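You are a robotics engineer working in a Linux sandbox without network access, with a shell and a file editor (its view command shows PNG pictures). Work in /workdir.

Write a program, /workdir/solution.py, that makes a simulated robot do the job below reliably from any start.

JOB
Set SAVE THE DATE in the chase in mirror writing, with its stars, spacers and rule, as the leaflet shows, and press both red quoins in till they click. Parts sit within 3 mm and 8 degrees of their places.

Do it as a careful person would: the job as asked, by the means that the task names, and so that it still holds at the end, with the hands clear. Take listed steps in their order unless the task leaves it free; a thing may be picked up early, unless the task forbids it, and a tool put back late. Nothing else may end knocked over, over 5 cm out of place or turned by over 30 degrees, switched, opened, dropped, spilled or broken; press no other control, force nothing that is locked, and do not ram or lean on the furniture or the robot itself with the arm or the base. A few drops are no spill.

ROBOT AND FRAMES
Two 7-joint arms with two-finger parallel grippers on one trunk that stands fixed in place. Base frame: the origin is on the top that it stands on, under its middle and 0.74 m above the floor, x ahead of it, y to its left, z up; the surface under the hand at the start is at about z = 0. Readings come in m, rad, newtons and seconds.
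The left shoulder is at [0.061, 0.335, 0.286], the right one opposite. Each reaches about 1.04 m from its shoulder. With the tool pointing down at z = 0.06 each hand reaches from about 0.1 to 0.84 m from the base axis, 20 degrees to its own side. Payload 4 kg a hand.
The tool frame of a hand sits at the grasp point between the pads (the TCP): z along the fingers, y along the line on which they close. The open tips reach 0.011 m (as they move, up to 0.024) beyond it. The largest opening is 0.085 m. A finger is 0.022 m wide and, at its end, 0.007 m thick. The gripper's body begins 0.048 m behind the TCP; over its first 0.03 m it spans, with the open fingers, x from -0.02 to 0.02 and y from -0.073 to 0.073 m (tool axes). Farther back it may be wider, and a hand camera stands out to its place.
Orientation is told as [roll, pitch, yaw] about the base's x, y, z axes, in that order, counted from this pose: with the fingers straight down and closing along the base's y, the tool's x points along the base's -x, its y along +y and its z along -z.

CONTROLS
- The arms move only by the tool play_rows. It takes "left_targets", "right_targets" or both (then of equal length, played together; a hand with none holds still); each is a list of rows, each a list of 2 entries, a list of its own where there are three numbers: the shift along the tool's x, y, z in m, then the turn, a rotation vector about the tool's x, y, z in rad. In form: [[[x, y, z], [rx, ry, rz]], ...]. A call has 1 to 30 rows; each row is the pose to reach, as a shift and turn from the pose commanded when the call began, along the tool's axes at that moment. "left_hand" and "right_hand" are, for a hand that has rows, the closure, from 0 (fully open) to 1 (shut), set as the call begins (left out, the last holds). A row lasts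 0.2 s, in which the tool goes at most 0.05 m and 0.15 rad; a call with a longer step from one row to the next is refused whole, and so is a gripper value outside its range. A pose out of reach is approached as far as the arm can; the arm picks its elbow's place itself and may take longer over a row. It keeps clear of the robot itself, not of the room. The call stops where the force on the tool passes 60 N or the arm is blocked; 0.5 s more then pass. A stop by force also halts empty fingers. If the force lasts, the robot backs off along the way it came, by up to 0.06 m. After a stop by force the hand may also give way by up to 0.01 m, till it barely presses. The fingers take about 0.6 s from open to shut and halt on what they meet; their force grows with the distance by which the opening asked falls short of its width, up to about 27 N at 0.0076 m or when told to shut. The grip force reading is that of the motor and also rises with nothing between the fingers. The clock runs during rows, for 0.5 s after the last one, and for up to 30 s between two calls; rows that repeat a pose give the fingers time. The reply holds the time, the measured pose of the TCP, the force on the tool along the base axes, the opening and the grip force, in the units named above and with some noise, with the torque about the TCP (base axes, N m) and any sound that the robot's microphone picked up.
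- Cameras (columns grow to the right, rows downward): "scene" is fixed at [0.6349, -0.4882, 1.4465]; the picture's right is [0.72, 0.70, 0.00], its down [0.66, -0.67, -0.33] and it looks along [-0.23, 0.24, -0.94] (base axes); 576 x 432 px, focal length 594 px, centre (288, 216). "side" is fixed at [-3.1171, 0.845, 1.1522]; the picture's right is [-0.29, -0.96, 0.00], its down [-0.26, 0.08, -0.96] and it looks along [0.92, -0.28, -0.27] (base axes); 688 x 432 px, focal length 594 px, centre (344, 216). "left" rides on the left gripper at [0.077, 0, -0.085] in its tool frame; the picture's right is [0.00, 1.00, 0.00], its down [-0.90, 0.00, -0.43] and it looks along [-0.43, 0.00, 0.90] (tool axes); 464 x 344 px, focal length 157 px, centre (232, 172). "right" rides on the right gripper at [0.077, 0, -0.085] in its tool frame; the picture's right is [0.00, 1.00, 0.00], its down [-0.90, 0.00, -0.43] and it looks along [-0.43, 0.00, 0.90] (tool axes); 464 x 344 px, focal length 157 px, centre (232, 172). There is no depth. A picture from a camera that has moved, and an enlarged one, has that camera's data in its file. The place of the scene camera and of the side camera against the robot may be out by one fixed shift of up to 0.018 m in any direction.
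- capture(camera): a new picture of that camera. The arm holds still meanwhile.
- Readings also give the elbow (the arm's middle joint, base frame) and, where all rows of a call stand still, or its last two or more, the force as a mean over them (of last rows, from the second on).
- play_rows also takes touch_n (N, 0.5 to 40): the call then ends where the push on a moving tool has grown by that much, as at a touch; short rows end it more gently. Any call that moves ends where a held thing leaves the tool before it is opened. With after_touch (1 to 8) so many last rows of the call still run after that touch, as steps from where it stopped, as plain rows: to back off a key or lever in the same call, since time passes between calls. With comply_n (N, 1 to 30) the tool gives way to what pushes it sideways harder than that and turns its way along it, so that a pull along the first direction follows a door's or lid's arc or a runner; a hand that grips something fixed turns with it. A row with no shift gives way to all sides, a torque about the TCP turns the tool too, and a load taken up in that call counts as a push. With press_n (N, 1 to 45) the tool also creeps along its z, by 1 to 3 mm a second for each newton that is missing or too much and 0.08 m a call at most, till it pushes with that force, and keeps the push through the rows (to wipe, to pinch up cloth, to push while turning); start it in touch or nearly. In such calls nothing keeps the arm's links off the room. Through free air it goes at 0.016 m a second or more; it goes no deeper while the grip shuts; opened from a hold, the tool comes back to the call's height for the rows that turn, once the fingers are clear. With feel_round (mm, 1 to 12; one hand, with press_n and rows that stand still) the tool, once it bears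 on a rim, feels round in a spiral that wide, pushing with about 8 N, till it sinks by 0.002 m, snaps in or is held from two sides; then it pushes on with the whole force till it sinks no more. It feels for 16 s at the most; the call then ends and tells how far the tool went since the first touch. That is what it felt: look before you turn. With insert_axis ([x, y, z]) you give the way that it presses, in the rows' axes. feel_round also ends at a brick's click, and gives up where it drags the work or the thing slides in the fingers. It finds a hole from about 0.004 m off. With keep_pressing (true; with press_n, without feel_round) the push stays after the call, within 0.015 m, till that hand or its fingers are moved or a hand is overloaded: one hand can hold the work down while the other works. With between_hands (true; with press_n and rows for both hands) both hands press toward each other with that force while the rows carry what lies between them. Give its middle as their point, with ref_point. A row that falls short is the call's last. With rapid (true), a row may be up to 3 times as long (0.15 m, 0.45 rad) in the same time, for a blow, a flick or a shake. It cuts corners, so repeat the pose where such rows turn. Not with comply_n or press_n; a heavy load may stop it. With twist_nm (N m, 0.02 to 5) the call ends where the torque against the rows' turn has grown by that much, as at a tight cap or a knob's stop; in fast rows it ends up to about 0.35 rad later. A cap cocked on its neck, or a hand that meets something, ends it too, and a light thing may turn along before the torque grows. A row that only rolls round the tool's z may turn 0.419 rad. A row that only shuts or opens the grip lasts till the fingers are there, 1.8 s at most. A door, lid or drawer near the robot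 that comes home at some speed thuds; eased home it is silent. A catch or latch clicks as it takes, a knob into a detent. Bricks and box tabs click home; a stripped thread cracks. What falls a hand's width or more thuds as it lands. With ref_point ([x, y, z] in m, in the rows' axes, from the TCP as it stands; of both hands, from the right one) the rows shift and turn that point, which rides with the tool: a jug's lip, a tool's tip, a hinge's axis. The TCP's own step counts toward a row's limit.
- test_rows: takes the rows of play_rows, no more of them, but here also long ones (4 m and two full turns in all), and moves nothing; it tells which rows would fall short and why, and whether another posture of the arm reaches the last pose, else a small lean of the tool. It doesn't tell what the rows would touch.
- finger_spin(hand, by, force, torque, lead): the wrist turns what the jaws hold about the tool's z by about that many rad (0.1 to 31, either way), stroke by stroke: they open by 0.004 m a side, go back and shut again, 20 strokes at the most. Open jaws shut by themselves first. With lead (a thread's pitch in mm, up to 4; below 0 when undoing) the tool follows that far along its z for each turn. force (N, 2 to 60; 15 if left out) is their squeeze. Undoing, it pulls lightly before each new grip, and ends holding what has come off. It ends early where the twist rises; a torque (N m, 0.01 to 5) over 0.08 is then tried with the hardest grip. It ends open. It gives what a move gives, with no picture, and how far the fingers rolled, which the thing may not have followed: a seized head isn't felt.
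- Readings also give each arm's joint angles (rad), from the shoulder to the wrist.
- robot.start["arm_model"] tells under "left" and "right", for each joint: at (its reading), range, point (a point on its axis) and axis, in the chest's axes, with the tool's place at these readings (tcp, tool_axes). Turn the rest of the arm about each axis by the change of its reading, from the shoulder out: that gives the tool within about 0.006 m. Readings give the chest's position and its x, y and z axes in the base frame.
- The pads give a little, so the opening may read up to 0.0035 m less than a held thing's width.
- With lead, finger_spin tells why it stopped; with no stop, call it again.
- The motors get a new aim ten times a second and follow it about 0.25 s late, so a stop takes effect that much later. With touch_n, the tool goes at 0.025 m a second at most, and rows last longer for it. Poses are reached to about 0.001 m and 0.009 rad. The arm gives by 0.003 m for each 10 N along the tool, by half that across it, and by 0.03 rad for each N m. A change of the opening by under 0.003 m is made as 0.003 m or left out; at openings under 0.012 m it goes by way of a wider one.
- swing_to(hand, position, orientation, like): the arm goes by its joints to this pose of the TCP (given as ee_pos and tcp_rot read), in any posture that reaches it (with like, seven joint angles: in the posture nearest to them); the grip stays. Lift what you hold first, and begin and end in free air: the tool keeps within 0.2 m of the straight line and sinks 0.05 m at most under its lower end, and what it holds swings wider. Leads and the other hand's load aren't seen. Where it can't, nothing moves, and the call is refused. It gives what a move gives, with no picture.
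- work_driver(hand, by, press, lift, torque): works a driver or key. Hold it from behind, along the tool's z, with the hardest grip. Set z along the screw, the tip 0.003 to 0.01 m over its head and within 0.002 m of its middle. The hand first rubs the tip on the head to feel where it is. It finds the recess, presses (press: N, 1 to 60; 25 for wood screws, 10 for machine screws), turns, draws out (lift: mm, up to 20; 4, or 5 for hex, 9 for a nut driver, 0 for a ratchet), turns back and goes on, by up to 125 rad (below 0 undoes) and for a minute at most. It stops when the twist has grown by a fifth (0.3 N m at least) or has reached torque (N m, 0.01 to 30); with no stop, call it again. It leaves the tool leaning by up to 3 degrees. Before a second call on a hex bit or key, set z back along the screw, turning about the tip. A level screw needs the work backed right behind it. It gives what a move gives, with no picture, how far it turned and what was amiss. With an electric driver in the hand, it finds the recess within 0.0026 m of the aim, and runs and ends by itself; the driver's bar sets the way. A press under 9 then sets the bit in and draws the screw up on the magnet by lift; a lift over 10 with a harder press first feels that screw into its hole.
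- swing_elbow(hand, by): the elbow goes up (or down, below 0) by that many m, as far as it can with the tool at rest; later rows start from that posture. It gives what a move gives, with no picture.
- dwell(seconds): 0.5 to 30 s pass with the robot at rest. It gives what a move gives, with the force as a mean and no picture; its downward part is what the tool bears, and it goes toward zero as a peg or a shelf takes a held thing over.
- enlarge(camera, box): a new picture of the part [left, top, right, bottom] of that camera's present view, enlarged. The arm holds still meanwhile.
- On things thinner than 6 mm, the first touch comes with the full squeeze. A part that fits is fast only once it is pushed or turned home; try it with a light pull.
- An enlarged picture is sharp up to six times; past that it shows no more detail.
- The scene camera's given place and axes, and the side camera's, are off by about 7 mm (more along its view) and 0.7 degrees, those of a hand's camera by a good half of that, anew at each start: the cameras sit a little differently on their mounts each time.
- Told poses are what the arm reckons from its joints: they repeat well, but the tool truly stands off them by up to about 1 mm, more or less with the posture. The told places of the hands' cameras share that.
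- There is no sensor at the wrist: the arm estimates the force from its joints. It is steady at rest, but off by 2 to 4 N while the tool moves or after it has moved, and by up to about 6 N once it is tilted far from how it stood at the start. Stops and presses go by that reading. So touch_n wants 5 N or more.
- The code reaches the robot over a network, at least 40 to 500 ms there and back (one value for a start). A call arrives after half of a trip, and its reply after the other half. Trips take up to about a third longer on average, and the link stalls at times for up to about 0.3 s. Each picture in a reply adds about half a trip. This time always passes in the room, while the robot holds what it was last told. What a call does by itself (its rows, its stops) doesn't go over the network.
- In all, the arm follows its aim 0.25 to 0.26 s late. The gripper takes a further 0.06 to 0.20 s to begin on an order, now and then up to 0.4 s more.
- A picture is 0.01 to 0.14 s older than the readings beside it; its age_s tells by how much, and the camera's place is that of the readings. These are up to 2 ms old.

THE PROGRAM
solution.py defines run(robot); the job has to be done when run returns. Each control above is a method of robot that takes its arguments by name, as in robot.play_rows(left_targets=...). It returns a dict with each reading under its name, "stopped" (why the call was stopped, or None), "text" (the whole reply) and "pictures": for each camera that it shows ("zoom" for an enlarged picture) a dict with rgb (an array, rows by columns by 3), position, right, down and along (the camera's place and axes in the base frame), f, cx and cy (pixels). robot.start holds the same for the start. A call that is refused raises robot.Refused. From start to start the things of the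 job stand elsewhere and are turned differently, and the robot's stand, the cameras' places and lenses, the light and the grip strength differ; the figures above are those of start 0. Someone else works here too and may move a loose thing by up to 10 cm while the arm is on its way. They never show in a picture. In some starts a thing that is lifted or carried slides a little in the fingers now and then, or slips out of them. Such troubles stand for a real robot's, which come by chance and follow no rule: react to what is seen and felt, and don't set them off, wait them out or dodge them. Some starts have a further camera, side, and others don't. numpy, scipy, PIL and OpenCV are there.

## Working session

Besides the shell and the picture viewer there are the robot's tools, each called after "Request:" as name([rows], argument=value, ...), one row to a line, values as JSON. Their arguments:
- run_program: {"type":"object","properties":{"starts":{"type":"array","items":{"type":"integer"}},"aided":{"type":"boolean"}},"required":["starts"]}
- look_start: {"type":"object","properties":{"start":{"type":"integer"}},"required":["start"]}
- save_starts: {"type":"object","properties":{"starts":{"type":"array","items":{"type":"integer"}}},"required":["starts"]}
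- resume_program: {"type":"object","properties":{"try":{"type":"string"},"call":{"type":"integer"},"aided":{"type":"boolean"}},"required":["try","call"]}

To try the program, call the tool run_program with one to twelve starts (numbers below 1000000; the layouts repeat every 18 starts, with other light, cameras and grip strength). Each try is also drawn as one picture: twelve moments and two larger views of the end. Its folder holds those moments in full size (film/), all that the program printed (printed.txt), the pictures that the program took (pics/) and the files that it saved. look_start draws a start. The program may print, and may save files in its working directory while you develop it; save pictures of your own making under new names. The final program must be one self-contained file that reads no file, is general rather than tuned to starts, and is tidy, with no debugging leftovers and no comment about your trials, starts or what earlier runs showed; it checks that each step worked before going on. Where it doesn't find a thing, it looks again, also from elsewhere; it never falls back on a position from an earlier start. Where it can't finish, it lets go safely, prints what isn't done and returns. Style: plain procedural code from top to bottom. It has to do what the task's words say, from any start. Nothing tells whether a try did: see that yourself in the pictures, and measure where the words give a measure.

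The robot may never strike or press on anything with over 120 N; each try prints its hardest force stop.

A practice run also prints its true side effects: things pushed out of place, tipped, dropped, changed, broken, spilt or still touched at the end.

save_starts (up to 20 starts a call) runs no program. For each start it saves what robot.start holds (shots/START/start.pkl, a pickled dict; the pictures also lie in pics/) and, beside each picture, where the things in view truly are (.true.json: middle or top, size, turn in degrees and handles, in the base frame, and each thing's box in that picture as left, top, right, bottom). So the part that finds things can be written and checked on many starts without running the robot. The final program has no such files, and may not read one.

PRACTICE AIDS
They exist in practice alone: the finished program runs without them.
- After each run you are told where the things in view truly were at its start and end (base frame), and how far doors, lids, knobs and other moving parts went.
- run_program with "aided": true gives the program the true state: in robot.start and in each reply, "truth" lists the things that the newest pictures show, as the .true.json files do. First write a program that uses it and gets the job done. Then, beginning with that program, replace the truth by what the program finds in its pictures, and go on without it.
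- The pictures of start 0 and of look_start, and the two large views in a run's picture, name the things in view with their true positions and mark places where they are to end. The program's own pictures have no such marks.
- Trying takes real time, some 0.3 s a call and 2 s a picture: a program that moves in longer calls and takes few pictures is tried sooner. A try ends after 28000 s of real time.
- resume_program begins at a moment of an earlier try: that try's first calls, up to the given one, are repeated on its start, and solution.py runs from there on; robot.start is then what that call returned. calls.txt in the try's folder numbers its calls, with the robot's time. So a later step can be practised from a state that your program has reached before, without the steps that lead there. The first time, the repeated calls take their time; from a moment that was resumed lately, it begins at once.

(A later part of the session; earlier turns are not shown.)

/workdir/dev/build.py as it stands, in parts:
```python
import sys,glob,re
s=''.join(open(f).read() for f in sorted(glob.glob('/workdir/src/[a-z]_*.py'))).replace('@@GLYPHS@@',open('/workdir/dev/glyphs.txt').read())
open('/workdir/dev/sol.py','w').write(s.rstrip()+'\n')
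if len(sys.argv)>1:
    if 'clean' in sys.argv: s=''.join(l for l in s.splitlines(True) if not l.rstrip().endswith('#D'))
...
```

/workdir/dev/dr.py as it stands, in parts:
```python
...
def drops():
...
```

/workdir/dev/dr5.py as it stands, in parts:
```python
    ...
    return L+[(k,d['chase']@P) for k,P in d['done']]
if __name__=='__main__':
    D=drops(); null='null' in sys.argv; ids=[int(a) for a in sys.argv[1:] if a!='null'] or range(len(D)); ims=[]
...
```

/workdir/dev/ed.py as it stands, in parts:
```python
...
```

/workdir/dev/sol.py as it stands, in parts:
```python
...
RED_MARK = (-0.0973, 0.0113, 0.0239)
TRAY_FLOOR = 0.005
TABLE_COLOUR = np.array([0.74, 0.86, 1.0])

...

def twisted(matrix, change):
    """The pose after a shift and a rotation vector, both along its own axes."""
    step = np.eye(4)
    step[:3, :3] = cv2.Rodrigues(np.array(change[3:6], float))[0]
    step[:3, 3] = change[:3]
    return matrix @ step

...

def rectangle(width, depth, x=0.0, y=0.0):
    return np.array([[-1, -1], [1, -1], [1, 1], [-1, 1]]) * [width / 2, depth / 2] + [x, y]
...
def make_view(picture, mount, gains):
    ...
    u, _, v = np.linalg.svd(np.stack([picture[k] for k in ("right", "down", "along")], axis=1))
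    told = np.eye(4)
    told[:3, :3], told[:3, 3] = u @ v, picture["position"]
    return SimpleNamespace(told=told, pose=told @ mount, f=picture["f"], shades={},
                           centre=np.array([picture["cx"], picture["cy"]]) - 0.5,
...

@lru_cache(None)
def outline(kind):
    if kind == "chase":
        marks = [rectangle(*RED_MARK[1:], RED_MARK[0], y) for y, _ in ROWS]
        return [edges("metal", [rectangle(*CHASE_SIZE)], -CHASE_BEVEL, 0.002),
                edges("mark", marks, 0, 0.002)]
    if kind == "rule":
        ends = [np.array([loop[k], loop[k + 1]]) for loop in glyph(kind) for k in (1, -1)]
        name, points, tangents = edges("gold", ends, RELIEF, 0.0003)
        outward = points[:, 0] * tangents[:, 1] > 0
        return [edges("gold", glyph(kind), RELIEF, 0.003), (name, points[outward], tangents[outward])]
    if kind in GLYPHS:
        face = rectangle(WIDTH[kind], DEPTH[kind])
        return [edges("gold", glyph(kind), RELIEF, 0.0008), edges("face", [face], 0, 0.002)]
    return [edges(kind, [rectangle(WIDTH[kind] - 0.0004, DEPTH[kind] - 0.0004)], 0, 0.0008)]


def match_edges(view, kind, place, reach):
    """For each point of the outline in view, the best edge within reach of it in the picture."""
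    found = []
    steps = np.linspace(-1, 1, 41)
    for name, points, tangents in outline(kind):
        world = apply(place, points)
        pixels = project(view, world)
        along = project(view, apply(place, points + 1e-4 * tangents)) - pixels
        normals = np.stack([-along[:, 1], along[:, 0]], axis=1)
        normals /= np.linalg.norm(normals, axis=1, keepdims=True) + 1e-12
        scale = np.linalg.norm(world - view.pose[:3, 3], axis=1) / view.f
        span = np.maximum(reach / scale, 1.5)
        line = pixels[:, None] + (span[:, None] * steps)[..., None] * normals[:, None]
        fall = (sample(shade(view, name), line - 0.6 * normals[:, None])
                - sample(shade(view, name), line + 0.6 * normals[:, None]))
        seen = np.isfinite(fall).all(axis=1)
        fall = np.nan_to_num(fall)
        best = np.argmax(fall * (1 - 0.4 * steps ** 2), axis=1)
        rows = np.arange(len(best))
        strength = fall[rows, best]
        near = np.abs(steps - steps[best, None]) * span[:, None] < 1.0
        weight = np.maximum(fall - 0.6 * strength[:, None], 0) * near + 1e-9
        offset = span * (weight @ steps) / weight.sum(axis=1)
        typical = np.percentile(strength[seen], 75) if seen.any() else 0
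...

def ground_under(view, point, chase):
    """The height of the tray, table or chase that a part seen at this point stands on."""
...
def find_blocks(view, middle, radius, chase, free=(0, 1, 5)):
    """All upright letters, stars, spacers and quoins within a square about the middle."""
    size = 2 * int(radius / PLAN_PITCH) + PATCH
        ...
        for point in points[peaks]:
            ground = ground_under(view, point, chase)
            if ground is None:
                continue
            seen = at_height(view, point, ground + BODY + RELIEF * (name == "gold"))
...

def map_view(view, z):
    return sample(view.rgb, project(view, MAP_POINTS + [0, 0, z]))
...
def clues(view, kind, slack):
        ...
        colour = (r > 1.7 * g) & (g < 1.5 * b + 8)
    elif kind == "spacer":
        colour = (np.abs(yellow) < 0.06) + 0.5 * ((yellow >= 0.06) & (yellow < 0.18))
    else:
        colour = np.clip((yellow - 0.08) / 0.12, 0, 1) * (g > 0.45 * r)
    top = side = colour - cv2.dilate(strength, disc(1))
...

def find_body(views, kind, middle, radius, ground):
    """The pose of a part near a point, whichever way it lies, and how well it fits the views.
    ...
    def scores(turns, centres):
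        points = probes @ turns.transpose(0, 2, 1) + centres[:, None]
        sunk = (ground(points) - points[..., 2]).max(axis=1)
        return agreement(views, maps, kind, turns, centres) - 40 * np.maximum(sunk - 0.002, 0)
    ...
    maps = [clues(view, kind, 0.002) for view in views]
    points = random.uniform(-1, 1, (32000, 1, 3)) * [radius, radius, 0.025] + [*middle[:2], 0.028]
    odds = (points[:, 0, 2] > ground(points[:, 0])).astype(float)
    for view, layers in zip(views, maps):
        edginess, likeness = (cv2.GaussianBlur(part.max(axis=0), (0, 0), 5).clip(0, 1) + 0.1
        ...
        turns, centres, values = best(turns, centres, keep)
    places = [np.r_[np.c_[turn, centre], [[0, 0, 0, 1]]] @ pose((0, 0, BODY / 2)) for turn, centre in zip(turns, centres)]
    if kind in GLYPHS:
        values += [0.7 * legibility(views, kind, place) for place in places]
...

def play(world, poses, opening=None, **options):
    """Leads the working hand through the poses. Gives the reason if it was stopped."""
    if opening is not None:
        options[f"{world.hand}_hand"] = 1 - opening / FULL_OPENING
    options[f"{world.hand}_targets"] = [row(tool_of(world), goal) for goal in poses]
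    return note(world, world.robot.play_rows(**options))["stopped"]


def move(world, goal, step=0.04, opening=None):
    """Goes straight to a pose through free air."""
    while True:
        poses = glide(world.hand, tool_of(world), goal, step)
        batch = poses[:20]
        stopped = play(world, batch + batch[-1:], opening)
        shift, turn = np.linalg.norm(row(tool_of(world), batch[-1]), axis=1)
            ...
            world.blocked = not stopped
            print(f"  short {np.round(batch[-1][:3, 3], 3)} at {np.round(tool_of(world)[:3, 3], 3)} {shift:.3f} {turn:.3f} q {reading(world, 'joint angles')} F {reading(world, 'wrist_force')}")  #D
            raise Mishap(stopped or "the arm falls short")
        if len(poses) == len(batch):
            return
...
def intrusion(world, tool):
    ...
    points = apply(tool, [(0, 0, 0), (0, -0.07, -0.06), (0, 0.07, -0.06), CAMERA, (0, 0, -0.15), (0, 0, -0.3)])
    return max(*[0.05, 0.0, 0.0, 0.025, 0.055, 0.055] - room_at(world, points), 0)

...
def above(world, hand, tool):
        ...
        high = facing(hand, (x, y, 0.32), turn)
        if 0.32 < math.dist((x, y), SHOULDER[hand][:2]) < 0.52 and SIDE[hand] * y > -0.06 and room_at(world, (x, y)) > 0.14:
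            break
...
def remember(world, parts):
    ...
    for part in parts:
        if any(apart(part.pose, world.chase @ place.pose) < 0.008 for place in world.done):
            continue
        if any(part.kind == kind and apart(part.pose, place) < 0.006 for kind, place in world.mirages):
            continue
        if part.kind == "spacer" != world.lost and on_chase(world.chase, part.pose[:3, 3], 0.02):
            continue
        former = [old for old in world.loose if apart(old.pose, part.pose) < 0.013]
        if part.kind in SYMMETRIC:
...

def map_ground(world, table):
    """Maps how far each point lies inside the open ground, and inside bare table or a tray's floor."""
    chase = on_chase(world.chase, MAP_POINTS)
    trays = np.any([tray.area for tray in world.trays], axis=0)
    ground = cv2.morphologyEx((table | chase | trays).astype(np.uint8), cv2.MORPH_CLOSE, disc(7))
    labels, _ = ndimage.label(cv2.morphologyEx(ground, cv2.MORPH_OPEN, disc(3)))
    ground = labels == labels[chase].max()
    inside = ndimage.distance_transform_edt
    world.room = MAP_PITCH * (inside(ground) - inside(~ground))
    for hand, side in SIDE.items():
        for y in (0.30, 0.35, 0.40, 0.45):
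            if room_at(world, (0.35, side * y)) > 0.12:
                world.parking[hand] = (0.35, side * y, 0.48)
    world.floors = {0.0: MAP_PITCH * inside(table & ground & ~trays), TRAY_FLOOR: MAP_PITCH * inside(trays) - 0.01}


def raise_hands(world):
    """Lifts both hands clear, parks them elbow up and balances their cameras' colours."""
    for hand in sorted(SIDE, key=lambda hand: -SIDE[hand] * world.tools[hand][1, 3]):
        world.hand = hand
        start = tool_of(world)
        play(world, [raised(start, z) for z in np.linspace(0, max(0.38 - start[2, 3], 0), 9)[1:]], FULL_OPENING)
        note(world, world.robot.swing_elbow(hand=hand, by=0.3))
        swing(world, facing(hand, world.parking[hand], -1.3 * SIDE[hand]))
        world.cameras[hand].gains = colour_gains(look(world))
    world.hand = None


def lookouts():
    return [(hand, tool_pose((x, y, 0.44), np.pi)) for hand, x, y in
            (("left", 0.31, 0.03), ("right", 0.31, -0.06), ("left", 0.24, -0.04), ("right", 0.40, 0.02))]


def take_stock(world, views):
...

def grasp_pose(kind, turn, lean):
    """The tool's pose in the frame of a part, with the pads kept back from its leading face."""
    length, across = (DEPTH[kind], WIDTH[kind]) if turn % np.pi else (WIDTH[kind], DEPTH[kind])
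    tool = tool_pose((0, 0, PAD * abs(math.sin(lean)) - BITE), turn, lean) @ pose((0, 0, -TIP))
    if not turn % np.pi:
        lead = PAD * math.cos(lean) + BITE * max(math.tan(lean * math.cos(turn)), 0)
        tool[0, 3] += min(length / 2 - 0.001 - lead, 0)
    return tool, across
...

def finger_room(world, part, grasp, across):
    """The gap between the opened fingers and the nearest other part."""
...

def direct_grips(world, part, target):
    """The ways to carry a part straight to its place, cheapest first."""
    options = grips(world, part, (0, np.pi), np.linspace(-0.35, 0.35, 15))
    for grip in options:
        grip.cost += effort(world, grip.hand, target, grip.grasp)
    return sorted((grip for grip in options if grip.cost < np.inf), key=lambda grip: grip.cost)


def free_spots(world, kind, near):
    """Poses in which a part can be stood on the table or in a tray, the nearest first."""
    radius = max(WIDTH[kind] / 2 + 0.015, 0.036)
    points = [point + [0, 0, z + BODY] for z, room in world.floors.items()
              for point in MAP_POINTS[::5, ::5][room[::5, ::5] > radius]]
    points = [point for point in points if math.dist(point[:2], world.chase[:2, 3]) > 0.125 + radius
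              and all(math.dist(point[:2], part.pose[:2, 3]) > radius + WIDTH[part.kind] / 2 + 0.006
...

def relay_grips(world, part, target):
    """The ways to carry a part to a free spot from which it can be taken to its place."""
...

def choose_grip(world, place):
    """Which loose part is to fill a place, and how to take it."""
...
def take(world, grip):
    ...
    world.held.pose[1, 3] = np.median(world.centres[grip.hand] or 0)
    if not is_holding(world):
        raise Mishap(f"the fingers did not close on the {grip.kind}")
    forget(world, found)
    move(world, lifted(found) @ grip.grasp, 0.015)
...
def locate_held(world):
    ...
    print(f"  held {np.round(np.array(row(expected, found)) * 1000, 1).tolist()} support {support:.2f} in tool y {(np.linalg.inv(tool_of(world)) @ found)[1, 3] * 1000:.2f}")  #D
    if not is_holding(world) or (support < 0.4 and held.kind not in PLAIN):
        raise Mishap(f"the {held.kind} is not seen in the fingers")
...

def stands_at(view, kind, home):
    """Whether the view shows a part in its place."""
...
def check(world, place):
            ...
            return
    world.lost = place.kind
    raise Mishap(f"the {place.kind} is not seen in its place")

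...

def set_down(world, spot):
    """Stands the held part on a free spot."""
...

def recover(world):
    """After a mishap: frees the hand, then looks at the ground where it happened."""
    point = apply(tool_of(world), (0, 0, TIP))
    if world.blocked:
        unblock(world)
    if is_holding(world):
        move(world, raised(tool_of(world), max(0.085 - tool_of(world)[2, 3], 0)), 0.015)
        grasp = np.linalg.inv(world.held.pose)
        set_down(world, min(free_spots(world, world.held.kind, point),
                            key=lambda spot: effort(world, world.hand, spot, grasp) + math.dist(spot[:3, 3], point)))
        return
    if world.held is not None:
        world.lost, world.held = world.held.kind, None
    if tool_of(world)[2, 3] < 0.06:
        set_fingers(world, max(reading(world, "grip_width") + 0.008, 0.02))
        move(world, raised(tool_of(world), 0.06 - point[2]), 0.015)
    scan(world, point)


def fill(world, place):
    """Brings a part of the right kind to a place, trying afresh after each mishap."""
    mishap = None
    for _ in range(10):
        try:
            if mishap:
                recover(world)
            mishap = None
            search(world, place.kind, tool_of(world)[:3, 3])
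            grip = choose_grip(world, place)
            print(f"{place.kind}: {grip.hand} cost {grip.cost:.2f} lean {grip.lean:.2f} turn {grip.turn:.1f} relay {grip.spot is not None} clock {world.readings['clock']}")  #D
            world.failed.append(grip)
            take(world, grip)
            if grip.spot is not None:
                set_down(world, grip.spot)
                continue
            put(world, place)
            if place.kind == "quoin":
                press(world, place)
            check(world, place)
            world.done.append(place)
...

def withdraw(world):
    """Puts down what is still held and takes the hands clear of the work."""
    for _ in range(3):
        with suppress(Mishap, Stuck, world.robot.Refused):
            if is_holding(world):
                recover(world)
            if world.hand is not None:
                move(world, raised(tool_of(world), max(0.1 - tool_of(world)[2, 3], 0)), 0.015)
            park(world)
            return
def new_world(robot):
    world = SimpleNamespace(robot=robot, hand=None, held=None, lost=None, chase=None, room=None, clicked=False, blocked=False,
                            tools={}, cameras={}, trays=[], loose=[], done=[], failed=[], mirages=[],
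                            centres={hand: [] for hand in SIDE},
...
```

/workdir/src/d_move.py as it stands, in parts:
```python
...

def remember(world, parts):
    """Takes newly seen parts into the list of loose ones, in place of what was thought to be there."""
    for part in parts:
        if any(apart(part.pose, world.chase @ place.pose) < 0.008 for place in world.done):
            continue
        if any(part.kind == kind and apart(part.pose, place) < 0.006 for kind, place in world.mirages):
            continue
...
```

View /workdir/v/a.png

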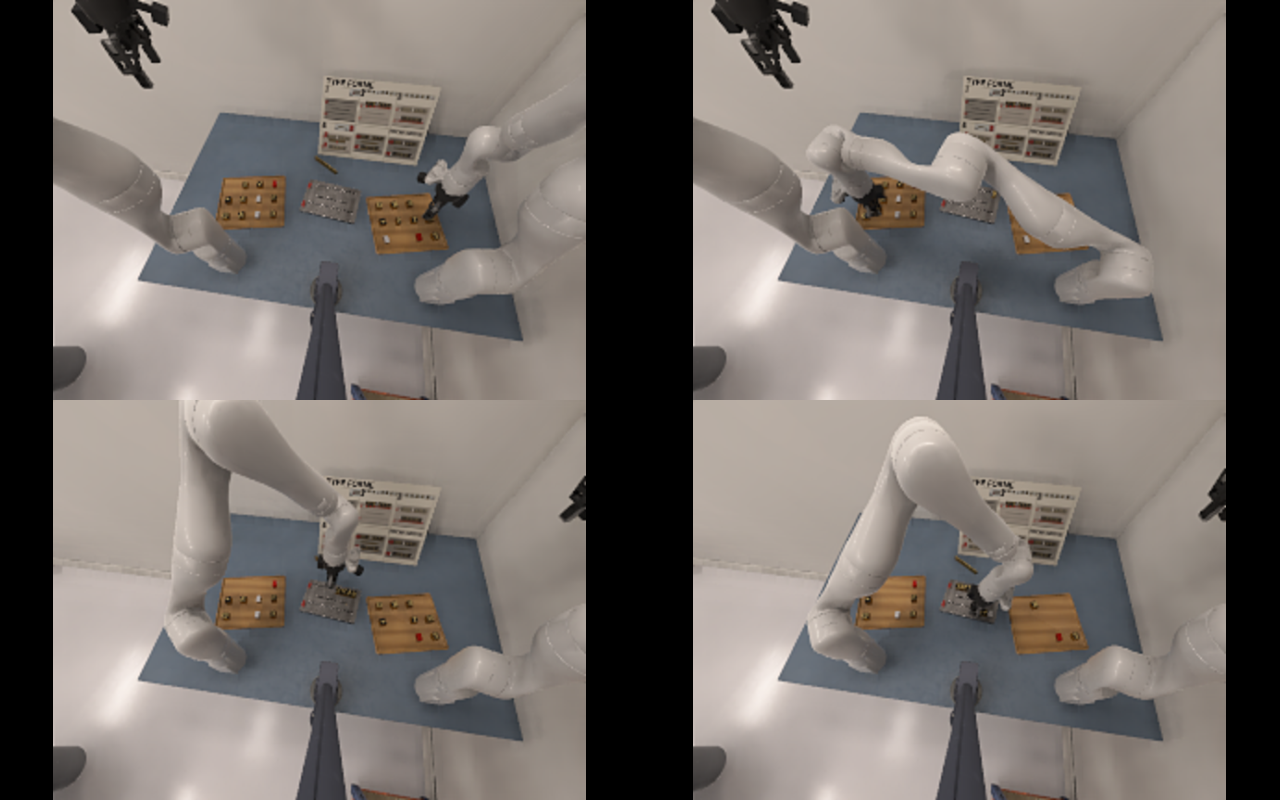

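```bash
cd /workdir; cp -r src src_v1; python3 - <<'E'
import sys; sys.path.insert(0,'/workdir/dev')
from ed import *
sub('a_head.py','TRAY_FLOOR = 0.005\n','CHANNELS = ((0.042, 0.1796, 0.027), (-0.042, 0.1796, 0.027), (0.0, 0.122, 0.010))\nTRAY_FLOOR = 0.005\nTRAY_RIM, RIM_WIDTH = 0.011, 0.009\n')
sub('a_head.py','''def twisted(matrix, change):''','''def straightened(tool):
    """The tool pose with no more than a slight lean."""
    yaw, pitch, _ = angles(tool)
    return tool_pose(tool[:3, 3], yaw, np.clip(pitch, -0.35, 0.35))


def joined(rotation, position=(0, 0, 0)):
    return np.r_[np.c_[rotation, position], [[0, 0, 0, 1]]]


def twisted(matrix, change):''')
cut('a_head.py','twisted','''
def twisted(matrix, change):
    """The pose after a shift and a rotation vector, both along its own axes."""
    return matrix @ joined(cv2.Rodrigues(np.array(change[3:6], float))[0], change[:3])
''')
sub('b_see.py','''    told = np.eye(4)
    told[:3, :3], told[:3, 3] = u @ v, picture["position"]
''','''    told = joined(u @ v, picture["position"])
''')
cut('b_see.py','ground_under','''
def ground_under(view, point):
    """The height of the tray or table that a part seen at this point stands on, or None."""
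    turns = np.linspace(0, 2 * np.pi, 48, endpoint=False)
    ring = np.stack([np.cos(turns), np.sin(turns), 0 * turns], axis=1)
    around = np.array([[point[0], point[1], 0.012] + radius * ring for radius in (0.024, 0.030)])
    table, wood, _ = surfaces(sample(view.rgb, project(view, around)))
    if (table | wood).mean() < 0.25:
        return None
    return TRAY_FLOOR if wood.sum() > 1.3 * table.sum() else 0.0
''')
sub('b_see.py','''            ground = ground_under(view, point, chase)
            if ground is None:
''','''            ground = ground_under(view, point)
            if ground is None or on_chase(chase, point, 0.02 if name == "spacer" else 0.005):
''')
sub('b_see.py','"""All upright letters, stars, spacers and quoins within a square about the middle."""','"""The letters, stars, spacers and quoins that stand off the chase in a square about the middle."""')
sub('b_see.py','''def map_view(view, z):''','''def cells(plan, points):
    """The columns and rows of points in a map of the table, of any fineness."""
    size = np.array(plan.shape[::-1])
    pitch = MAP_PITCH * len(MAP_POINTS) / len(plan)
    local = (np.asarray(points)[..., :2] - MAP_FRAME[:2, 3]) * [1, -1] / pitch + (size - 1) / 2
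    return np.clip(np.rint(local).astype(np.int32), 0, size - 1)


def look_up(plan, points):
    spots = cells(plan, points)
    return plan[spots[..., 1], spots[..., 0]]


def map_view(view, z):''')
sub('b_tell.py','def find_body(views, kind, middle, radius, ground):','def find_body(views, kind, middle, radius, heights):')
sub('b_tell.py','(ground(points) - points','(look_up(heights, points) - points')
sub('b_tell.py','''    points = random.uniform(-1, 1, (32000, 1, 3)) * [radius, radius, 0.025] + [*middle[:2], 0.028]
    odds = (points[:, 0, 2] > ground(points[:, 0])).astype(float)
''','''    points = random.uniform([-radius, -radius, 0.003], [radius, radius, 0.065], (32000, 1, 3)) + [*middle[:2], 0]
    odds = (points[:, 0, 2] > look_up(heights, points[:, 0])).astype(float)
''')
sub('b_tell.py','''    places = [np.r_[np.c_[turn, centre], [[0, 0, 0, 1]]] @ pose((0, 0, BODY / 2)) for turn, centre in zip(turns, centres)]
''','''    if kind == "spacer":
        turns[turns[:, 2, 2] < 0] *= [1, -1, -1]
    places = [joined(turn, centre) @ pose((0, 0, BODY / 2)) for turn, centre in zip(turns, centres)]
''')

# moving
cut('d_move.py','play','''
def play(world, poses, opening=None, **options):
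    """Leads the working hand through the poses. Gives the reason if it was stopped."""
    if opening is not None:
        options[f"{world.hand}_hand"] = 1 - opening / FULL_OPENING
    options[f"{world.hand}_targets"] = [row(tool_of(world), goal) for goal in poses]
    stopped = note(world, world.robot.play_rows(**options))["stopped"]
    if held := world.held:
        world.trail = [(tool_of(world) @ held.pose)[:3, 3]] + world.trail[:1]
        if reading(world, "grip_width") < held.width / 2:
            world.held = None
            raise Mishap(f"the {held.kind} has slipped out of the fingers")
    return stopped
''')
cut('d_move.py','room_at','''
def rise(world, height):
    """Lifts the hand straight up to a height, and takes most of the lean out of it."""
    high = raised(tool_of(world), max(height - tool_of(world)[2, 3], 0))
    for goal, step in ((high, 0.015), (straightened(high), 0.04)):
        move(world, within_reach(world.hand, goal), step)
''')
sub('d_move.py','room_at(world, points), 0)','look_up(world.room, points), 0)')
sub('d_move.py','room_at(world, (x, y)) > 0.14','look_up(world.room, (x, y)) > 0.14')
cut('d_move.py','map_ground','''
def map_ground(world, table):
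    """Maps how far each point lies inside the open ground, and inside bare table or a tray's floor."""
    def inside(area):
        return MAP_PITCH * (ndimage.distance_transform_edt(area) - ndimage.distance_transform_edt(~area))

    chase = on_chase(world.chase, MAP_POINTS)
    trays = np.any([tray.area for tray in world.trays], axis=0)
    ground = cv2.morphologyEx((table | chase | trays).astype(np.uint8), cv2.MORPH_CLOSE, disc(7))
    labels, _ = ndimage.label(cv2.morphologyEx(ground, cv2.MORPH_OPEN, disc(3)))
    ground = labels == labels[chase].max()
    world.room = inside(ground)
    world.floors = {0.0: inside(table & ground & ~trays), TRAY_FLOOR: inside(trays) - RIM_WIDTH}
    for (hand, side), y in product(SIDE.items(), (0.30, 0.35, 0.40, 0.45)):
        if look_up(world.room, (0.35, side * y)) > 0.12:
            world.parking[hand] = (0.35, side * y, 0.48)


def scenery(world, margin):
    """A map of the heights of the trays, the chase and the known parts, all widened by a margin."""
    inside = cv2.resize(world.floors[TRAY_FLOOR], None, fx=4, fy=4)
    on_rim = np.abs(inside + RIM_WIDTH / 2) < RIM_WIDTH / 2 + margin
    heights = np.select([on_rim, inside > -margin], [TRAY_RIM, TRAY_FLOOR])
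    boxes = [(world.chase, CHASE_SIZE, margin, CHASE_TOP)]
    boxes += [(world.chase @ pose((0, y, 0)), size, -margin, CHANNEL_FLOOR) for y, *size in CHANNELS]
    for frame, parts in ((world.chase, world.done), (np.eye(4), world.loose)):
        boxes += [(frame @ part.pose, size_of(part.kind)[:2], margin, top_of(part.kind, frame @ part.pose))
                  for part in parts]
    for frame, size, growth, height in boxes:
        if min(size) + 2 * growth > 0:
            cv2.fillConvexPoly(heights, cells(heights, corners(frame, *np.add(size, 2 * growth))), height)
    return heights
''')
sub('d_move.py','top_of(part.kind, frame @ part.pose))','(frame @ part.pose)[2, 3] + RELIEF)')
sub('a_head.py','''def rectangle(''','''def size_of(kind):
    return np.array([WIDTH[kind], DEPTH[kind], BODY + RELIEF * (kind in GLYPHS)])


def rectangle(''')
sub('d_move.py','''        if any(apart(part.pose, world.chase @ place.pose) < 0.008 for place in world.done):
            continue
''','')
sub('d_move.py','''        if part.kind == "spacer" != world.lost and on_chase(world.chase, part.pose[:3, 3], 0.02):
            continue
''','')
cut('d_move.py','scan','''
def inspect(world, kind, point):
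    """Looks from all sides for a part near a point, other than the known ones. Gives it, with
    whether it stands upright on the table or in a tray, or None."""
    views, seen = look_down(world, point, 0.21, 0.24), []
    for view in views:
        seen = find_blocks(view, point, 0.15, world.chase)
        if kind == "rule" and (rough := find_rule(view, point[:2], (0.4, 0.4))) is not None:
            seen.append(SimpleNamespace(kind=kind, pose=fit_rule(view, rough)[0]))
    strangers = [part.pose for part in seen if part.kind == kind
                 and all(old.kind != kind or apart(old.pose, part.pose) > 0.008 for old in world.loose)]
    remember(world, [part for part in seen if all(part.pose is not other for other in strangers)])
    point = min([place[:3, 3] for place in strangers] or [point], key=lambda other: math.dist(other, point))
    for _ in range(2):
        views += look_round(world, point, *((0.19, 0.25) if kind == "rule" else (0.12, 0.15)))
        found, score = find_body(views, kind, point, 0.1, scenery(world, -0.0045)) if len(views) > 2 else (None, 0)
        print(f"! inspect {kind} at {np.round(point[:2], 3)} views {len(views)} score {score:.2f} " + ("" if found is None else f"pos {np.round(found[:3, 3], 3)} up {np.round(found[2, :3], 2)} strangers {[np.round(s[:3, 3], 3).tolist() for s in strangers]}"))  #D
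        if score < 0.65 or math.dist(found[:2, 3], point[:2]) < 0.05:
            break
        point, views = found[:3, 3], []
    if score < 0.75:
        return None
    upright = [place for place in strangers if math.dist(place[:3, 3], found[:3, 3]) < 0.003 and found[2, 2] > 0.997]
    return SimpleNamespace(kind=kind, pose=(upright or [found])[0], standing=bool(upright))
''')
cut('d_move.py','search','''
def search(world, kind):
    """Looks for a stray part: where it was last, then, if one of its kind is still unaccounted
    for, in the trays and all over the open ground."""
    points = list(world.trail)
    if sum(part.kind == kind for part in world.loose + world.done) < sum(place.kind == kind for place in forme()):
        last = (points or [world.chase[:3, 3]])[0]
        others = list(MAP_POINTS[10::35, 10::35][world.room[10::35, 10::35] > 0.05])
        others.sort(key=lambda point: math.dist(point, last))
        near = 4 * bool(points)
        points += others[:near] + [tray.middle for tray in world.trays] + others[near:]
    for k, point in enumerate(points):
        try:
            if all(math.dist(point[:2], former[:2]) > 0.04 for former in points[:k]):
                if part := inspect(world, kind, point):
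                    return part
        except Mishap:
            unblock(world)
    return None
''')

# planning
cut('e_plan.py','grips','''
def setbacks(world, hand, tool):
    """The cost of a grip for being like those that have failed at the same spot."""
    return sum(2 + 2 * (hand == other and np.allclose(tool, old, atol=0.12)) for other, old in world.failed
               if apart(tool @ pose((0, 0, TIP)), old @ pose((0, 0, TIP))) < 0.012 and abs(tool[:3, 1] @ old[:3, 1]) > 0.9)


def grips_for(world, kind, place):
    """The ways in which either hand can hold an upright part at a pose, cheapest first."""
    options = []
    for hand, turn, lean in product(SIDE, (0, np.pi), np.linspace(-0.35, 0.35, 15)):
        grasp = grasp_pose(kind, turn, lean)
        options.append(SimpleNamespace(kind=kind, hand=hand, grasp=grasp, across=DEPTH[kind], stance=pose((0, 0, BODY)),
                                       cost=effort(world, hand, place, grasp) + 8 * abs(lean), spot=None))
    return sorted((grip for grip in options if grip.cost < np.inf), key=lambda grip: grip.cost)
''')
cut('e_plan.py','grasp_pose','''
def grasp_pose(kind, turn, lean):
    """The tool's pose in the frame of a part, with the pads kept back from its leading face."""
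    tool = tool_pose((0, 0, PAD * abs(math.sin(lean)) - BITE), turn, lean) @ pose((0, 0, -TIP))
    lead = PAD * math.cos(lean) + BITE * max(math.tan(lean * math.cos(turn)), 0)
    return pose((min(WIDTH[kind] / 2 - 0.001 - lead, 0), 0, 0)) @ tool
''')
cut('e_plan.py','direct_grips','''
def direct_grips(world, part, target):
    """The ways to carry an upright part straight to its place."""
    options = []
    for flip in [np.eye(4)] + [HALF_TURN] * (part.kind in PLAIN):
        for grip in grips_for(world, part.kind, target):
            grip.pose = part.pose @ flip
            room = finger_room(world, grip)
            grip.cost += (effort(world, grip.hand, grip.pose, grip.grasp) + 0.2 * (grip.hand != world.hand)
                          + 500 * max(0.003 - room, 0) + 10 * (room < 0.0007)
                          + setbacks(world, grip.hand, grip.pose @ grip.grasp))
            options.append(grip)
    return options
''')
cut('e_plan.py','finger_room','''
def finger_points(across):
    """Points on the ends of the fingers, when they are opened for a part."""
    return np.array([(x, side * (across / 2 + y), TIP) for x in np.linspace(-PAD, PAD, 5)
                     for side in (-1, 1) for y in np.linspace(0, FINGER_SLACK + 0.008, 4)])


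def finger_room(world, grip):
    """The gap between the opened fingers and the nearest other part."""
    fingers = apply(grip.pose @ grip.grasp, finger_points(grip.across))
    gaps = [0.01]
    for other in world.loose:
        if 0.005 < apart(other.pose, grip.pose) < 0.1:
            beyond = np.abs(apply(np.linalg.inv(other.pose), fingers)) - size_of(other.kind) / 2
            gaps.append(beyond[:, :2].max(axis=1).min())
    return min(gaps)
''')
cut('e_plan.py','free_spots','''
@lru_cache(None)
def hand_points(across):
    """Points on the fingers and round the gripper, its camera and the wrist."""
    turns = np.linspace(0, 2 * np.pi, 24, endpoint=False)
    sections = [(0, 0.016, across / 2 + 0.035, z) for z in np.arange(-0.04, 0, 0.012)]
    sections += [(0, 0.028, 0.08, z) for z in np.arange(-0.07, -0.04, 0.012)]
    sections += [(0, 0.045 - 0.05 * z, 0.065, z) for z in np.arange(-0.32, -0.075, 0.012)]
    sections += [(CAMERA[0], 0.025, 0.025, CAMERA[2] + z) for z in (-0.015, 0, 0.015)]
    rings = [np.c_[x + a * np.cos(turns), b * np.sin(turns), np.full(24, z)] for x, a, b, z in sections]
    return np.concatenate(rings + [finger_points(across) - [0, 0, back] for back in (0, 0.008, 0.016)])


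def scraping(maps, tool, across):
    """The cost of a pose for touching the scenery, as mapped true to size and widened."""
    points = apply(tool, hand_points(across))
    tight, wide = (look_up(heights, points) + 0.001 - points[:, 2] for heights in maps)
    return 12 * (tight.max() > 0) + 100 * tight.clip(0).sum() + 1.5 * (wide.max() > 0)


def stages(kind, tool, back):
    """The poses that lead to a leaning one: high above it, leaning there, and a way back from it."""
    behind = tool @ pose((0, 0, -back))
    high = raised(behind, max(0.065 + 0.85 * size_of(kind).max() - behind[2, 3], 0))
    return [straightened(high), high, behind]


def leaning_effort(world, hand, kind, tool):
    """How awkward it is for a hand to get to a pose that may lean far."""
    if strain(hand, tool) == np.inf:
        return np.inf
    return max(burden(world, hand, each) for each in stages(kind, tool, 0.03) + [tool])


def lean_cost(tool):
    _, pitch, _ = angles(tool)
    if tool[2, 2] > -0.3 or abs(tool[2, 1]) > 0.65 or pitch < -0.62:
        return np.inf
    return abs(pitch) + 4 * abs(tool[2, 1]) + 10 * max(pitch - 1.1, -0.5 - pitch, 0)


def turns_to_go(kind, up):
    """How many more times a part has to be turned over in the hand when this axis of it points up."""
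    _, y, z = np.round(up)
    if z == 1 or (z and kind == "spacer"):
        return 0
    return 2 if z or (y and kind == "rule") else 1


@lru_cache(None)
def holds(kind):
    """The ways to hold a part so as to stand it on any of its faces. Each has the tool's pose in
    the part's frame, and as its stance the part's pose over the spot where it is stood."""
    size = size_of(kind)
    pad = np.array(list(product(np.arange(-0.01, 0.011, 0.002), [0], TIP - np.arange(0.001, 0.025, 0.002))))
    options = []
    for turn, lean, back in product(CUBE_TURNS, np.arange(-0.6, 1.25, 0.1), (-0.001, 0.002, 0.005, 0.008)):
        length, across, height = np.abs(turn) @ size
        stance = joined(turn, (0, 0, height / 2)) @ pose((0, 0, BODY - size[2] / 2))
        tool = tool_pose((0, 0, height / 2), 0, lean) @ pose((0, 0, -TIP - back))
        x, _, z = apply(tool, pad).T
        cover = np.mean((np.abs(x) < length / 2) & (z < height))
        if across < 0.05 and z.min() > 0.002 and cover > 0.08:
            steps = turns_to_go(kind, turn[2])
            options.append(SimpleNamespace(kind=kind, grasp=np.linalg.inv(stance) @ tool, across=across, stance=stance,
                                           steps=steps, cost=8 * steps + lean_cost(tool) + 20 * max(0.3 - cover, 0)))
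    return options


def free_spots(world, kind, near):
    """Places on the table and in the trays with room for a part, at several headings."""
    radius = max(WIDTH[kind] / 2 + 0.015, 0.036)
    points = [point + [0, 0, z] for z, room in world.floors.items() if not (z and kind == "rule")
              for point in MAP_POINTS[::5, ::5][room[::5, ::5] > radius]]
    points = [point for point in points if not on_chase(world.chase, point, radius)
              and all(math.dist(point[:2], part.pose[:2, 3]) > radius + WIDTH[part.kind] / 2 + 0.006
                      for part in world.loose)]
    points.sort(key=lambda point: math.dist(point[:2], near[:2, 3]))
    turns = np.arange(12) * np.pi / 6 + world.random.uniform(0, 0.5)
    return [pose(point, yaw) for point in points[::max(len(points) // 100, 1)] for yaw in turns]


def best_spot(world, grip, near, onward=None):
    """The cost and the free spot of the easiest way to stand a held part down. Given a function
    that tells the cost of going on from there, it counts that in."""
    maps = [scenery(world, margin) for margin in (0.002, 0.008)]
    options = [(leaning_effort(world, grip.hand, grip.kind, spot @ grip.stance @ grip.grasp)
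                + 3 * apart(spot, near) + world.random.uniform(0, 0.3), spot)
               for spot in free_spots(world, grip.kind, near)]
    best = np.inf, None
    for cost, spot in sorted(options, key=lambda option: option[0]):
        if cost < best[0]:
            cost += scraping(maps, spot @ grip.stance @ grip.grasp, grip.across)
        if cost < best[0] and onward:
            cost += onward(spot @ grip.stance)
        if cost < best[0]:
            best = cost, spot
    return best
''')
cut('e_plan.py','relay_grips','''
def onward_cost(world, grip, target):
    """A function that tells how awkward the next grip will be, once the part stands at a pose."""
    if grip.steps == 0:
        nexts = grips_for(world, grip.kind, target)[:6]
        return lambda place: min([20] + [each.cost + effort(world, each.hand, place, each.grasp) for each in nexts])
    nexts = [hold for hold in holds(grip.kind)
             if hold.steps < grip.steps and lean_cost(grip.stance @ hold.grasp) < np.inf][::3]
    return lambda place: min([6] + [leaning_effort(world, hand, grip.kind, place @ hold.grasp)
                                    for hand, hold in product(SIDE, nexts)])


def relay_grips(world, part, target):
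    """The best few ways to carry a part to a free spot, so that it gets nearer to standing upright
    there and can be taken on to its place."""
    loose, world.loose = world.loose, [other for other in world.loose if other is not part]
    maps = [scenery(world, margin) for margin in (0, 0.003)]
    world.loose = loose
    options = []
    for hold in holds(part.kind):
        tool = part.pose @ hold.grasp
        if (cost := hold.cost + lean_cost(tool)) < np.inf:
            cost += scraping(maps, tool, hold.across)
            for hand in SIDE:
                more = leaning_effort(world, hand, part.kind, tool) + setbacks(world, hand, tool)
                options.append(SimpleNamespace(**vars(hold) | {"cost": cost + more}, hand=hand, pose=part.pose))
    chosen = []
    for grip in sorted(options, key=lambda grip: grip.cost):
        if grip.cost < min((other.cost for other in chosen), default=np.inf) and len(chosen) < 6 and not any(
                other.hand == grip.hand and np.allclose(other.stance, grip.stance) for other in chosen):
            cost, grip.spot = best_spot(world, grip, part.pose, onward_cost(world, grip, target))
            grip.cost += cost
            chosen.append(grip)
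    return chosen
''')
cut('e_plan.py','choose_grip','''
def choose_grip(world, place, stray=None):
    """Which loose part is to fill a place and how to take it, or how to pick up a stray one."""
    target = world.chase @ place.pose
    parts = [stray] if stray else [part for part in world.loose if part.kind == place.kind]
    if not parts:
        raise Stuck(f"no {place.kind} is to be found")
    options = [] if stray else [grip for part in parts for grip in direct_grips(world, part, target)]
    if min((grip.cost for grip in options), default=np.inf) > 5:
        options += [grip for part in parts for grip in relay_grips(world, part, target)]
    options = [grip for grip in options if grip.cost < np.inf]
    if not options:
        raise Stuck(f"there is no way to bring the {place.kind} to its place")
    return min(options, key=lambda grip: grip.cost + 2 * (grip.spot is not None))
''')

# job
cut('f_job.py','take','''
def close_on(world, grip):
    """Feels the last of the way to a part and shuts the fingers on it."""
    start, goal = tool_of(world), grip.pose @ grip.grasp
    forget(world, grip.pose)
    world.trail = [grip.pose[:3, 3]]
    world.failed.append((grip.hand, goal))
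    if feel(world, goal, 9) or row(tool_of(world), goal)[0][2] > 0.003:
        move(world, start, 0.015)
        raise Mishap(f"the fingers met something above the {grip.kind}")
    width = set_fingers(world, 0)
    print(f"  gripped {width} for {grip.across:.4f} err {np.round(np.array(row(goal, tool_of(world))) * 1000, 1).tolist()}")  #D
    if abs(width + 0.001 - grip.across) > (0.0035 if grip.spot is None else 0.0065):
        set_fingers(world, max(width, grip.across) + 2 * FINGER_SLACK)
        move(world, start, 0.015)
        raise Mishap(f"the fingers did not close on the {grip.kind}")
    world.held = SimpleNamespace(**vars(grip) | {"pose": np.linalg.inv(tool_of(world)) @ grip.pose}, width=width)
    world.held.pose[1, 3] -= apply(world.held.pose, (0, 0, size_of(grip.kind)[2] / 2 - BODY))[1]


def take(world, grip):
    """Picks up an upright part, after a last look at it."""
    travel(world, grip.hand, lifted(grip.pose) @ grip.grasp, opening=grip.across + 2 * FINGER_SLACK)
    found = sight(world, grip.kind, grip.pose)
    if found is None:
        world.mirages.append((grip.kind, grip.pose))
        world.trail = [grip.pose[:3, 3]]
        raise Mishap(f"the {grip.kind} is not where it was")
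    print(f"  seen {grip.kind} off {np.round((np.linalg.inv(grip.pose) @ found)[:3, 3] * 1000, 1)} turn {np.degrees(wrap(heading(found) - heading(grip.pose))):.1f}")  #D
    if apart(found, grip.pose) > 0.015 or abs(wrap(heading(found) - heading(grip.pose))) > 0.15:
        raise Mishap(f"the {grip.kind} has moved")
    if apart(found, grip.pose) > 0.003:
        move(world, lifted(found) @ grip.grasp)
    grip.pose = found
    close_on(world, grip)
    world.held.pose[1, 3] = np.median(world.centres[grip.hand] or 0)
    move(world, lifted(found) @ grip.grasp, 0.015)
''')
cut('f_job.py','is_holding','')
sub('f_job.py','if not is_holding(world) or (support < 0.4 and held.kind not in PLAIN):','if support < 0.4 and held.kind not in PLAIN:')
sub('f_job.py','''            if not is_holding(world):
                raise Mishap(f"the {world.held.kind} has left the fingers")
''','')
cut('f_job.py','let_go','''
def let_go(world, away):
    """Opens the fingers a little and draws them off the part, to a pose."""
    held, world.held = world.held, None
    world.trail = world.trail[:1]
    set_fingers(world, held.width + 0.009)
    move(world, away, 0.02)
''')
sub('f_job.py','''reading(world, 'wrist_force')}")  #D
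    let_go(world)
''','''reading(world, 'wrist_force')}")  #D
    let_go(world, raised(tool_of(world), 0.04))
''')
cut('f_job.py','stands_at','''
def matches(kind, found, home):
    """Whether a part at a pose is in its place."""
    print(f"  check {kind} {np.round(np.array(row(home, found)) * 1000, 1).tolist()}")  #D
    flips = [np.eye(4)] + [HALF_TURN] * (kind in SYMMETRIC)
    return any(np.all(np.linalg.norm(row(home, found @ flip), axis=1) < [0.0027, 0.11]) for flip in flips)


def stands_at(view, kind, home):
    """Whether the view shows a part in its place."""
    found, support = fit_rule(view, home) if kind == "rule" else fit(view, kind, home)
    print(f"  support {kind} {support:.2f}")  #D
    return support > (0.35 if kind in SYMMETRIC else 0.5) and matches(kind, found, home)
''')
sub('f_job.py','    world.lost = place.kind\n','')
cut('f_job.py','set_down','''
def lead_in(world, hand, poses, opening=None):
    """Brings a hand to the first of some poses, then straight on through the others."""
    travel(world, hand, poses[0], 0.03, opening)
    for goal in poses[1:]:
        move(world, goal, 0.02)


def set_down(world, spot):
    """Stands the held part on a free spot."""
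    kind, tool = world.held.kind, holding_at(world, spot @ world.held.stance)
    lead_in(world, world.hand, stages(kind, raised(tool, 0.015), 0))
    touched = feel(world, raised(tool, -0.004), 7, 0.002)
    print(f"  set down {touched} {np.round(np.array(row(tool, tool_of(world))) * 1000, 1).tolist()} z {(tool_of(world)[2, 3] - tool[2, 3]) * 1000:.1f} q {reading(world, 'joint angles')}")  #D
    _, high, behind = stages(kind, tool_of(world), 0.03)
    let_go(world, behind)
    rise(world, high[2, 3])


def relay(world, grip):
    """Picks up a part, whichever way it lies, and stands it on a free spot."""
    poses = stages(grip.kind, grip.pose @ grip.grasp, 0.03)
    lead_in(world, grip.hand, poses, grip.across + 2 * FINGER_SLACK)
    close_on(world, grip)
    rise(world, poses[0][2, 3])
    set_down(world, grip.spot)
''')
cut('f_job.py','recover','''
def recover(world):
    """After a mishap: lifts the hand clear and puts down what it still holds."""
    if world.blocked:
        unblock(world)
    if world.held:
        rise(world, 0.085)
        cost, spot = best_spot(world, world.held, tool_of(world))
        if cost == np.inf:
            raise Stuck(f"there is no room to put the {world.held.kind} down")
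        set_down(world, spot)
    elif world.hand:
        set_fingers(world, max(reading(world, "grip_width"), 0.02))
        rise(world, 0.085)


def advance(world, place):
    """Takes the next step toward filling a place. Tells whether it is filled."""
    kind, stray = place.kind, None
    if world.trail or all(part.kind != kind for part in world.loose):
        stray = search(world, kind)
        world.trail = [stray.pose[:3, 3]] if stray and not stray.standing else []
        if stray and stray.standing:
            remember(world, [stray])
            stray = None
        elif stray and matches(kind, stray.pose, world.chase @ place.pose) and (kind != "quoin" or world.clicked):
            return True
    grip = choose_grip(world, place, stray)
    print(("! " if grip.spot is not None else "") + f"{kind}: {grip.hand} cost {grip.cost:.2f} pick {np.round(angles(grip.pose @ grip.grasp)[1:], 2)} twist {twist(grip.hand, grip.pose @ grip.grasp):.1f} clock {world.readings['clock']}" + ("" if grip.spot is None else f" relay steps {grip.steps} to {np.round(grip.spot[:3, 3], 3)} lean {angles(grip.stance @ grip.grasp)[1]:.2f} twist {twist(grip.hand, grip.spot @ grip.stance @ grip.grasp):.1f}"))  #D
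    if grip.spot is not None:
        relay(world, grip)
        return False
    take(world, grip)
    put(world, place)
    if kind == "quoin":
        press(world, place)
    check(world, place)
    return True
''')
cut('f_job.py','fill','''
def fill(world, place):
    """Brings a part of the right kind to a place, trying afresh after each mishap."""
    mishap, world.clicked = None, False
    for _ in range(16):
        try:
            if mishap:
                recover(world)
            mishap = None
            if advance(world, place):
                world.done.append(place)
                world.trail, world.failed, world.mirages = [], [], []
                return
        except Mishap as reason:
            print(f"! mishap at {world.readings['clock']}: {reason}")  #D
            mishap = reason
    raise Stuck(f"the {place.kind} cannot be set: {mishap}")
''')
cut('f_job.py','withdraw','''
def withdraw(world):
    """Puts down what is still held and takes the hands clear of the work."""
    for _ in range(3):
        with suppress(Mishap, Stuck, world.robot.Refused):
            recover(world)
            park(world)
            return
''')
sub('f_job.py','held=None, lost=None, chase','held=None, chase')
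sub('f_job.py','failed=[], mirages=[],','trail=[], failed=[], mirages=[],\n                            random=np.random.default_rng(0),')
E
python3 dev/build.py; grep -n "room_at\|is_holding\|world.lost\|scan(" dev/sol.py; python3 -m pyflakes dev/sol.py 2>&1 | head
```

```text
python3.13: No module named pyflakes
```

```bash
cd /workdir; python3 - <<'E'
import sys; sys.path.insert(0,'/workdir/dev')
from ed import *
sub('d_move.py','= 1 - opening / FULL_OPENING','= max(1 - opening / FULL_OPENING, 0)')
sub('f_job.py','''        set_fingers(world, max(reading(world, "grip_width"), 0.02))
''','')
sub('f_job.py','''    world.failed.append((grip.hand, goal))
''','')
sub('f_job.py','''    if grip.spot is not None:
        relay(world, grip)
        return False
    take(world, grip)
''','''    world.tried.append((grip.hand, grip.pose @ grip.grasp))
    if grip.spot is not None:
        relay(world, grip)
        return False
    take(world, grip)
    world.tried.append((grip.hand, world.chase @ place.pose @ grip.grasp))
''')
sub('f_job.py','world.failed','world.tried'); sub('f_job.py','failed=[]','tried=[]'); sub('e_plan.py','world.failed','world.tried')
sub('e_plan.py','''        options.append(SimpleNamespace(kind=kind, hand=hand, grasp=grasp, across=DEPTH[kind], stance=pose((0, 0, BODY)),
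                                       cost=effort(world, hand, place, grasp) + 8 * abs(lean), spot=None))
''','''        cost = effort(world, hand, place, grasp) + 8 * abs(lean) + setbacks(world, hand, place @ grasp) / 2
        options.append(SimpleNamespace(kind=kind, hand=hand, grasp=grasp, across=DEPTH[kind],
                                       stance=pose((0, 0, BODY)), cost=cost, spot=None))
''')
sub('d_move.py','''def remember(world, parts):''','''def credible(world, parts):
    """The parts, less those seen where a closer look has already shown nothing."""
    return [part for part in parts
            if all(part.kind != kind or apart(part.pose, place) > 0.006 for kind, place in world.mirages)]


def remember(world, parts):''')
sub('d_move.py','''    for part in parts:
        if any(part.kind == kind and apart(part.pose, place) < 0.006 for kind, place in world.mirages):
            continue
''','''    for part in credible(world, parts):
''')
sub('d_move.py','strangers = [part.pose for part in seen if','strangers = [part.pose for part in credible(world, seen) if')
E
python3 dev/build.py; cd dev; cat > dr7.py <<'E'
from dr5 import *
import os
def world_of(D,i):
    d=D[i]; tr=np.any([a for m,a in d['trays']],axis=0); edt=ndimage.distance_transform_edt
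    w=SimpleNamespace(hand='left',chase=d['chase'],room=d['room'],floors={0.0:d['floors'][0.0],TRAY_FLOOR:MAP_PITCH*(edt(tr)-edt(~tr))-RIM_WIDTH},tried=[],random=np.random.default_rng(0),
        done=[SimpleNamespace(kind=k,pose=P) for k,P in d['done']],parking={h:(0.35,0.35*s,0.48) for h,s in SIDE.items()})
    w.loose=[SimpleNamespace(kind=k,pose=P) for k,P in others_of(D,i)[:-len(d['done'])]]
    return w
if __name__=='__main__':
    D=drops(); F=pickle.load(open('found.pkl','rb')) if os.path.exists('found.pkl') else {}
    for i in [int(a) for a in sys.argv[1:]] or range(len(D)):
        d=D[i]; w=world_of(D,i)
        if i not in F:
            F[i]=find_body([view(e) for e in d['entries']],d['kind'],d['guess'],0.1,scenery(w,-0.0045)); pickle.dump(F,open('found.pkl','wb'))
        P,s=F[i]; place=next((p for p in forme() if p.kind==d['kind']),None) or SimpleNamespace(kind=d['kind'],pose=forme()[5].pose)
        print(i,d['kind'],f'{s:.2f}',np.round(P[:3,3],3),np.round(P[2,:3],2))
        for _ in range(4):
            t=time.time()
            try: g=choose_grip(w,place,SimpleNamespace(kind=d['kind'],pose=P))
            except Stuck as e: print('   ',e); break
            T=P@g.grasp; S=g.spot@g.stance@g.grasp
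            print(f"     {g.hand} cost {g.cost-8*g.steps:.1f} steps {g.steps} across {g.across*1000:.0f} pick {np.round(angles(T)[1:],2)} tw {twist(g.hand,T):.1f} scr {scraping([scenery(w,m) for m in (0,.003)],T,g.across):.1f} -> {np.round(g.spot[:3,3],2)} lean {angles(S)[1]:.1f} tw {twist(g.hand,S):.1f} q {np.round(posture(g.hand,S)[3:],1)} t {time.time()-t:.1f}",flush=True)
            P=g.spot@g.stance
            if g.steps==0: break
E
timeout 570 python3 dr7.py 1 3 4 5 10 13 15 16 19 20 23 24 25 26 27 28 29 30 32
```

```text
1 H 1.30 [ 0.368 -0.359  0.026] [-0.01  0.    1.  ]
     right cost 1.8 steps 0 across 25 pick [-0.01 -0.  ] tw 0.5 scr 1.5 -> [ 0.36 -0.46  0.  ] lean -0.0 tw -1.4 q [ 2.2 -0.   0.3 -1.4] t 0.4
3 quoin 0.93 [ 0.265 -0.013  0.02 ] [-0.02 -1.    0.02]
     left cost 5.5 steps 0 across 16 pick [-0.45 -0.02] tw -1.6 scr 0.0 -> [ 0.16 -0.2   0.  ] lean 1.1 tw -1.5 q [ 1.3 -1.   1.4  2.6] t 0.6
4 star 0.93 [ 0.268 -0.192  0.001] [ 0.01  0.   -1.  ]Traceback (most recent call last):
  File "/workdir/dev/dr7.py", line 19, in <module>
    try: g=choose_grip(w,place,SimpleNamespace(kind=d['kind'],pose=P))
           ~~~~~~~~~~~^^^^^^^^^^^^^^^^^^^^^^^^^^^^^^^^^^^^^^^^^^^^^^^^
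  File "/workdir/dev/sol.py", line 1434, in choose_grip
    options += [grip for part in parts for grip in relay_grips(world, part, target)]
                                                   ~~~~~~~~~~~^^^^^^^^^^^^^^^^^^^^^
  File "/workdir/dev/sol.py", line 1420, in relay_grips
    cost, grip.spot = best_spot(world, grip, part.pose, onward_cost(world, grip, target))
                                                        ~~~~~~~~~~~^^^^^^^^^^^^^^^^^^^^^
  File "/workdir/dev/sol.py", line 1397, in onward_cost
    if hold.steps < grip.steps and lean_cost(grip.stance @ hold.grasp) < np.inf][::3]
                                   ~~~~~~~~~^^^^^^^^^^^^^^^^^^^^^^^^^^
  File "/workdir/dev/sol.py", line 1326, in lean_cost
    _, pitch, _ = angles(tool)
                  ~~~~~~^^^^^^
  File "/workdir/dev/sol.py", line 121, in angles
    return heading(matrix), math.asin(-matrix[2, 0]), math.atan2(matrix[2, 1], matrix[2, 2])
                            ~~~~~~~~~^^^^^^^^^^^^^^^
ValueError: math domain error
```

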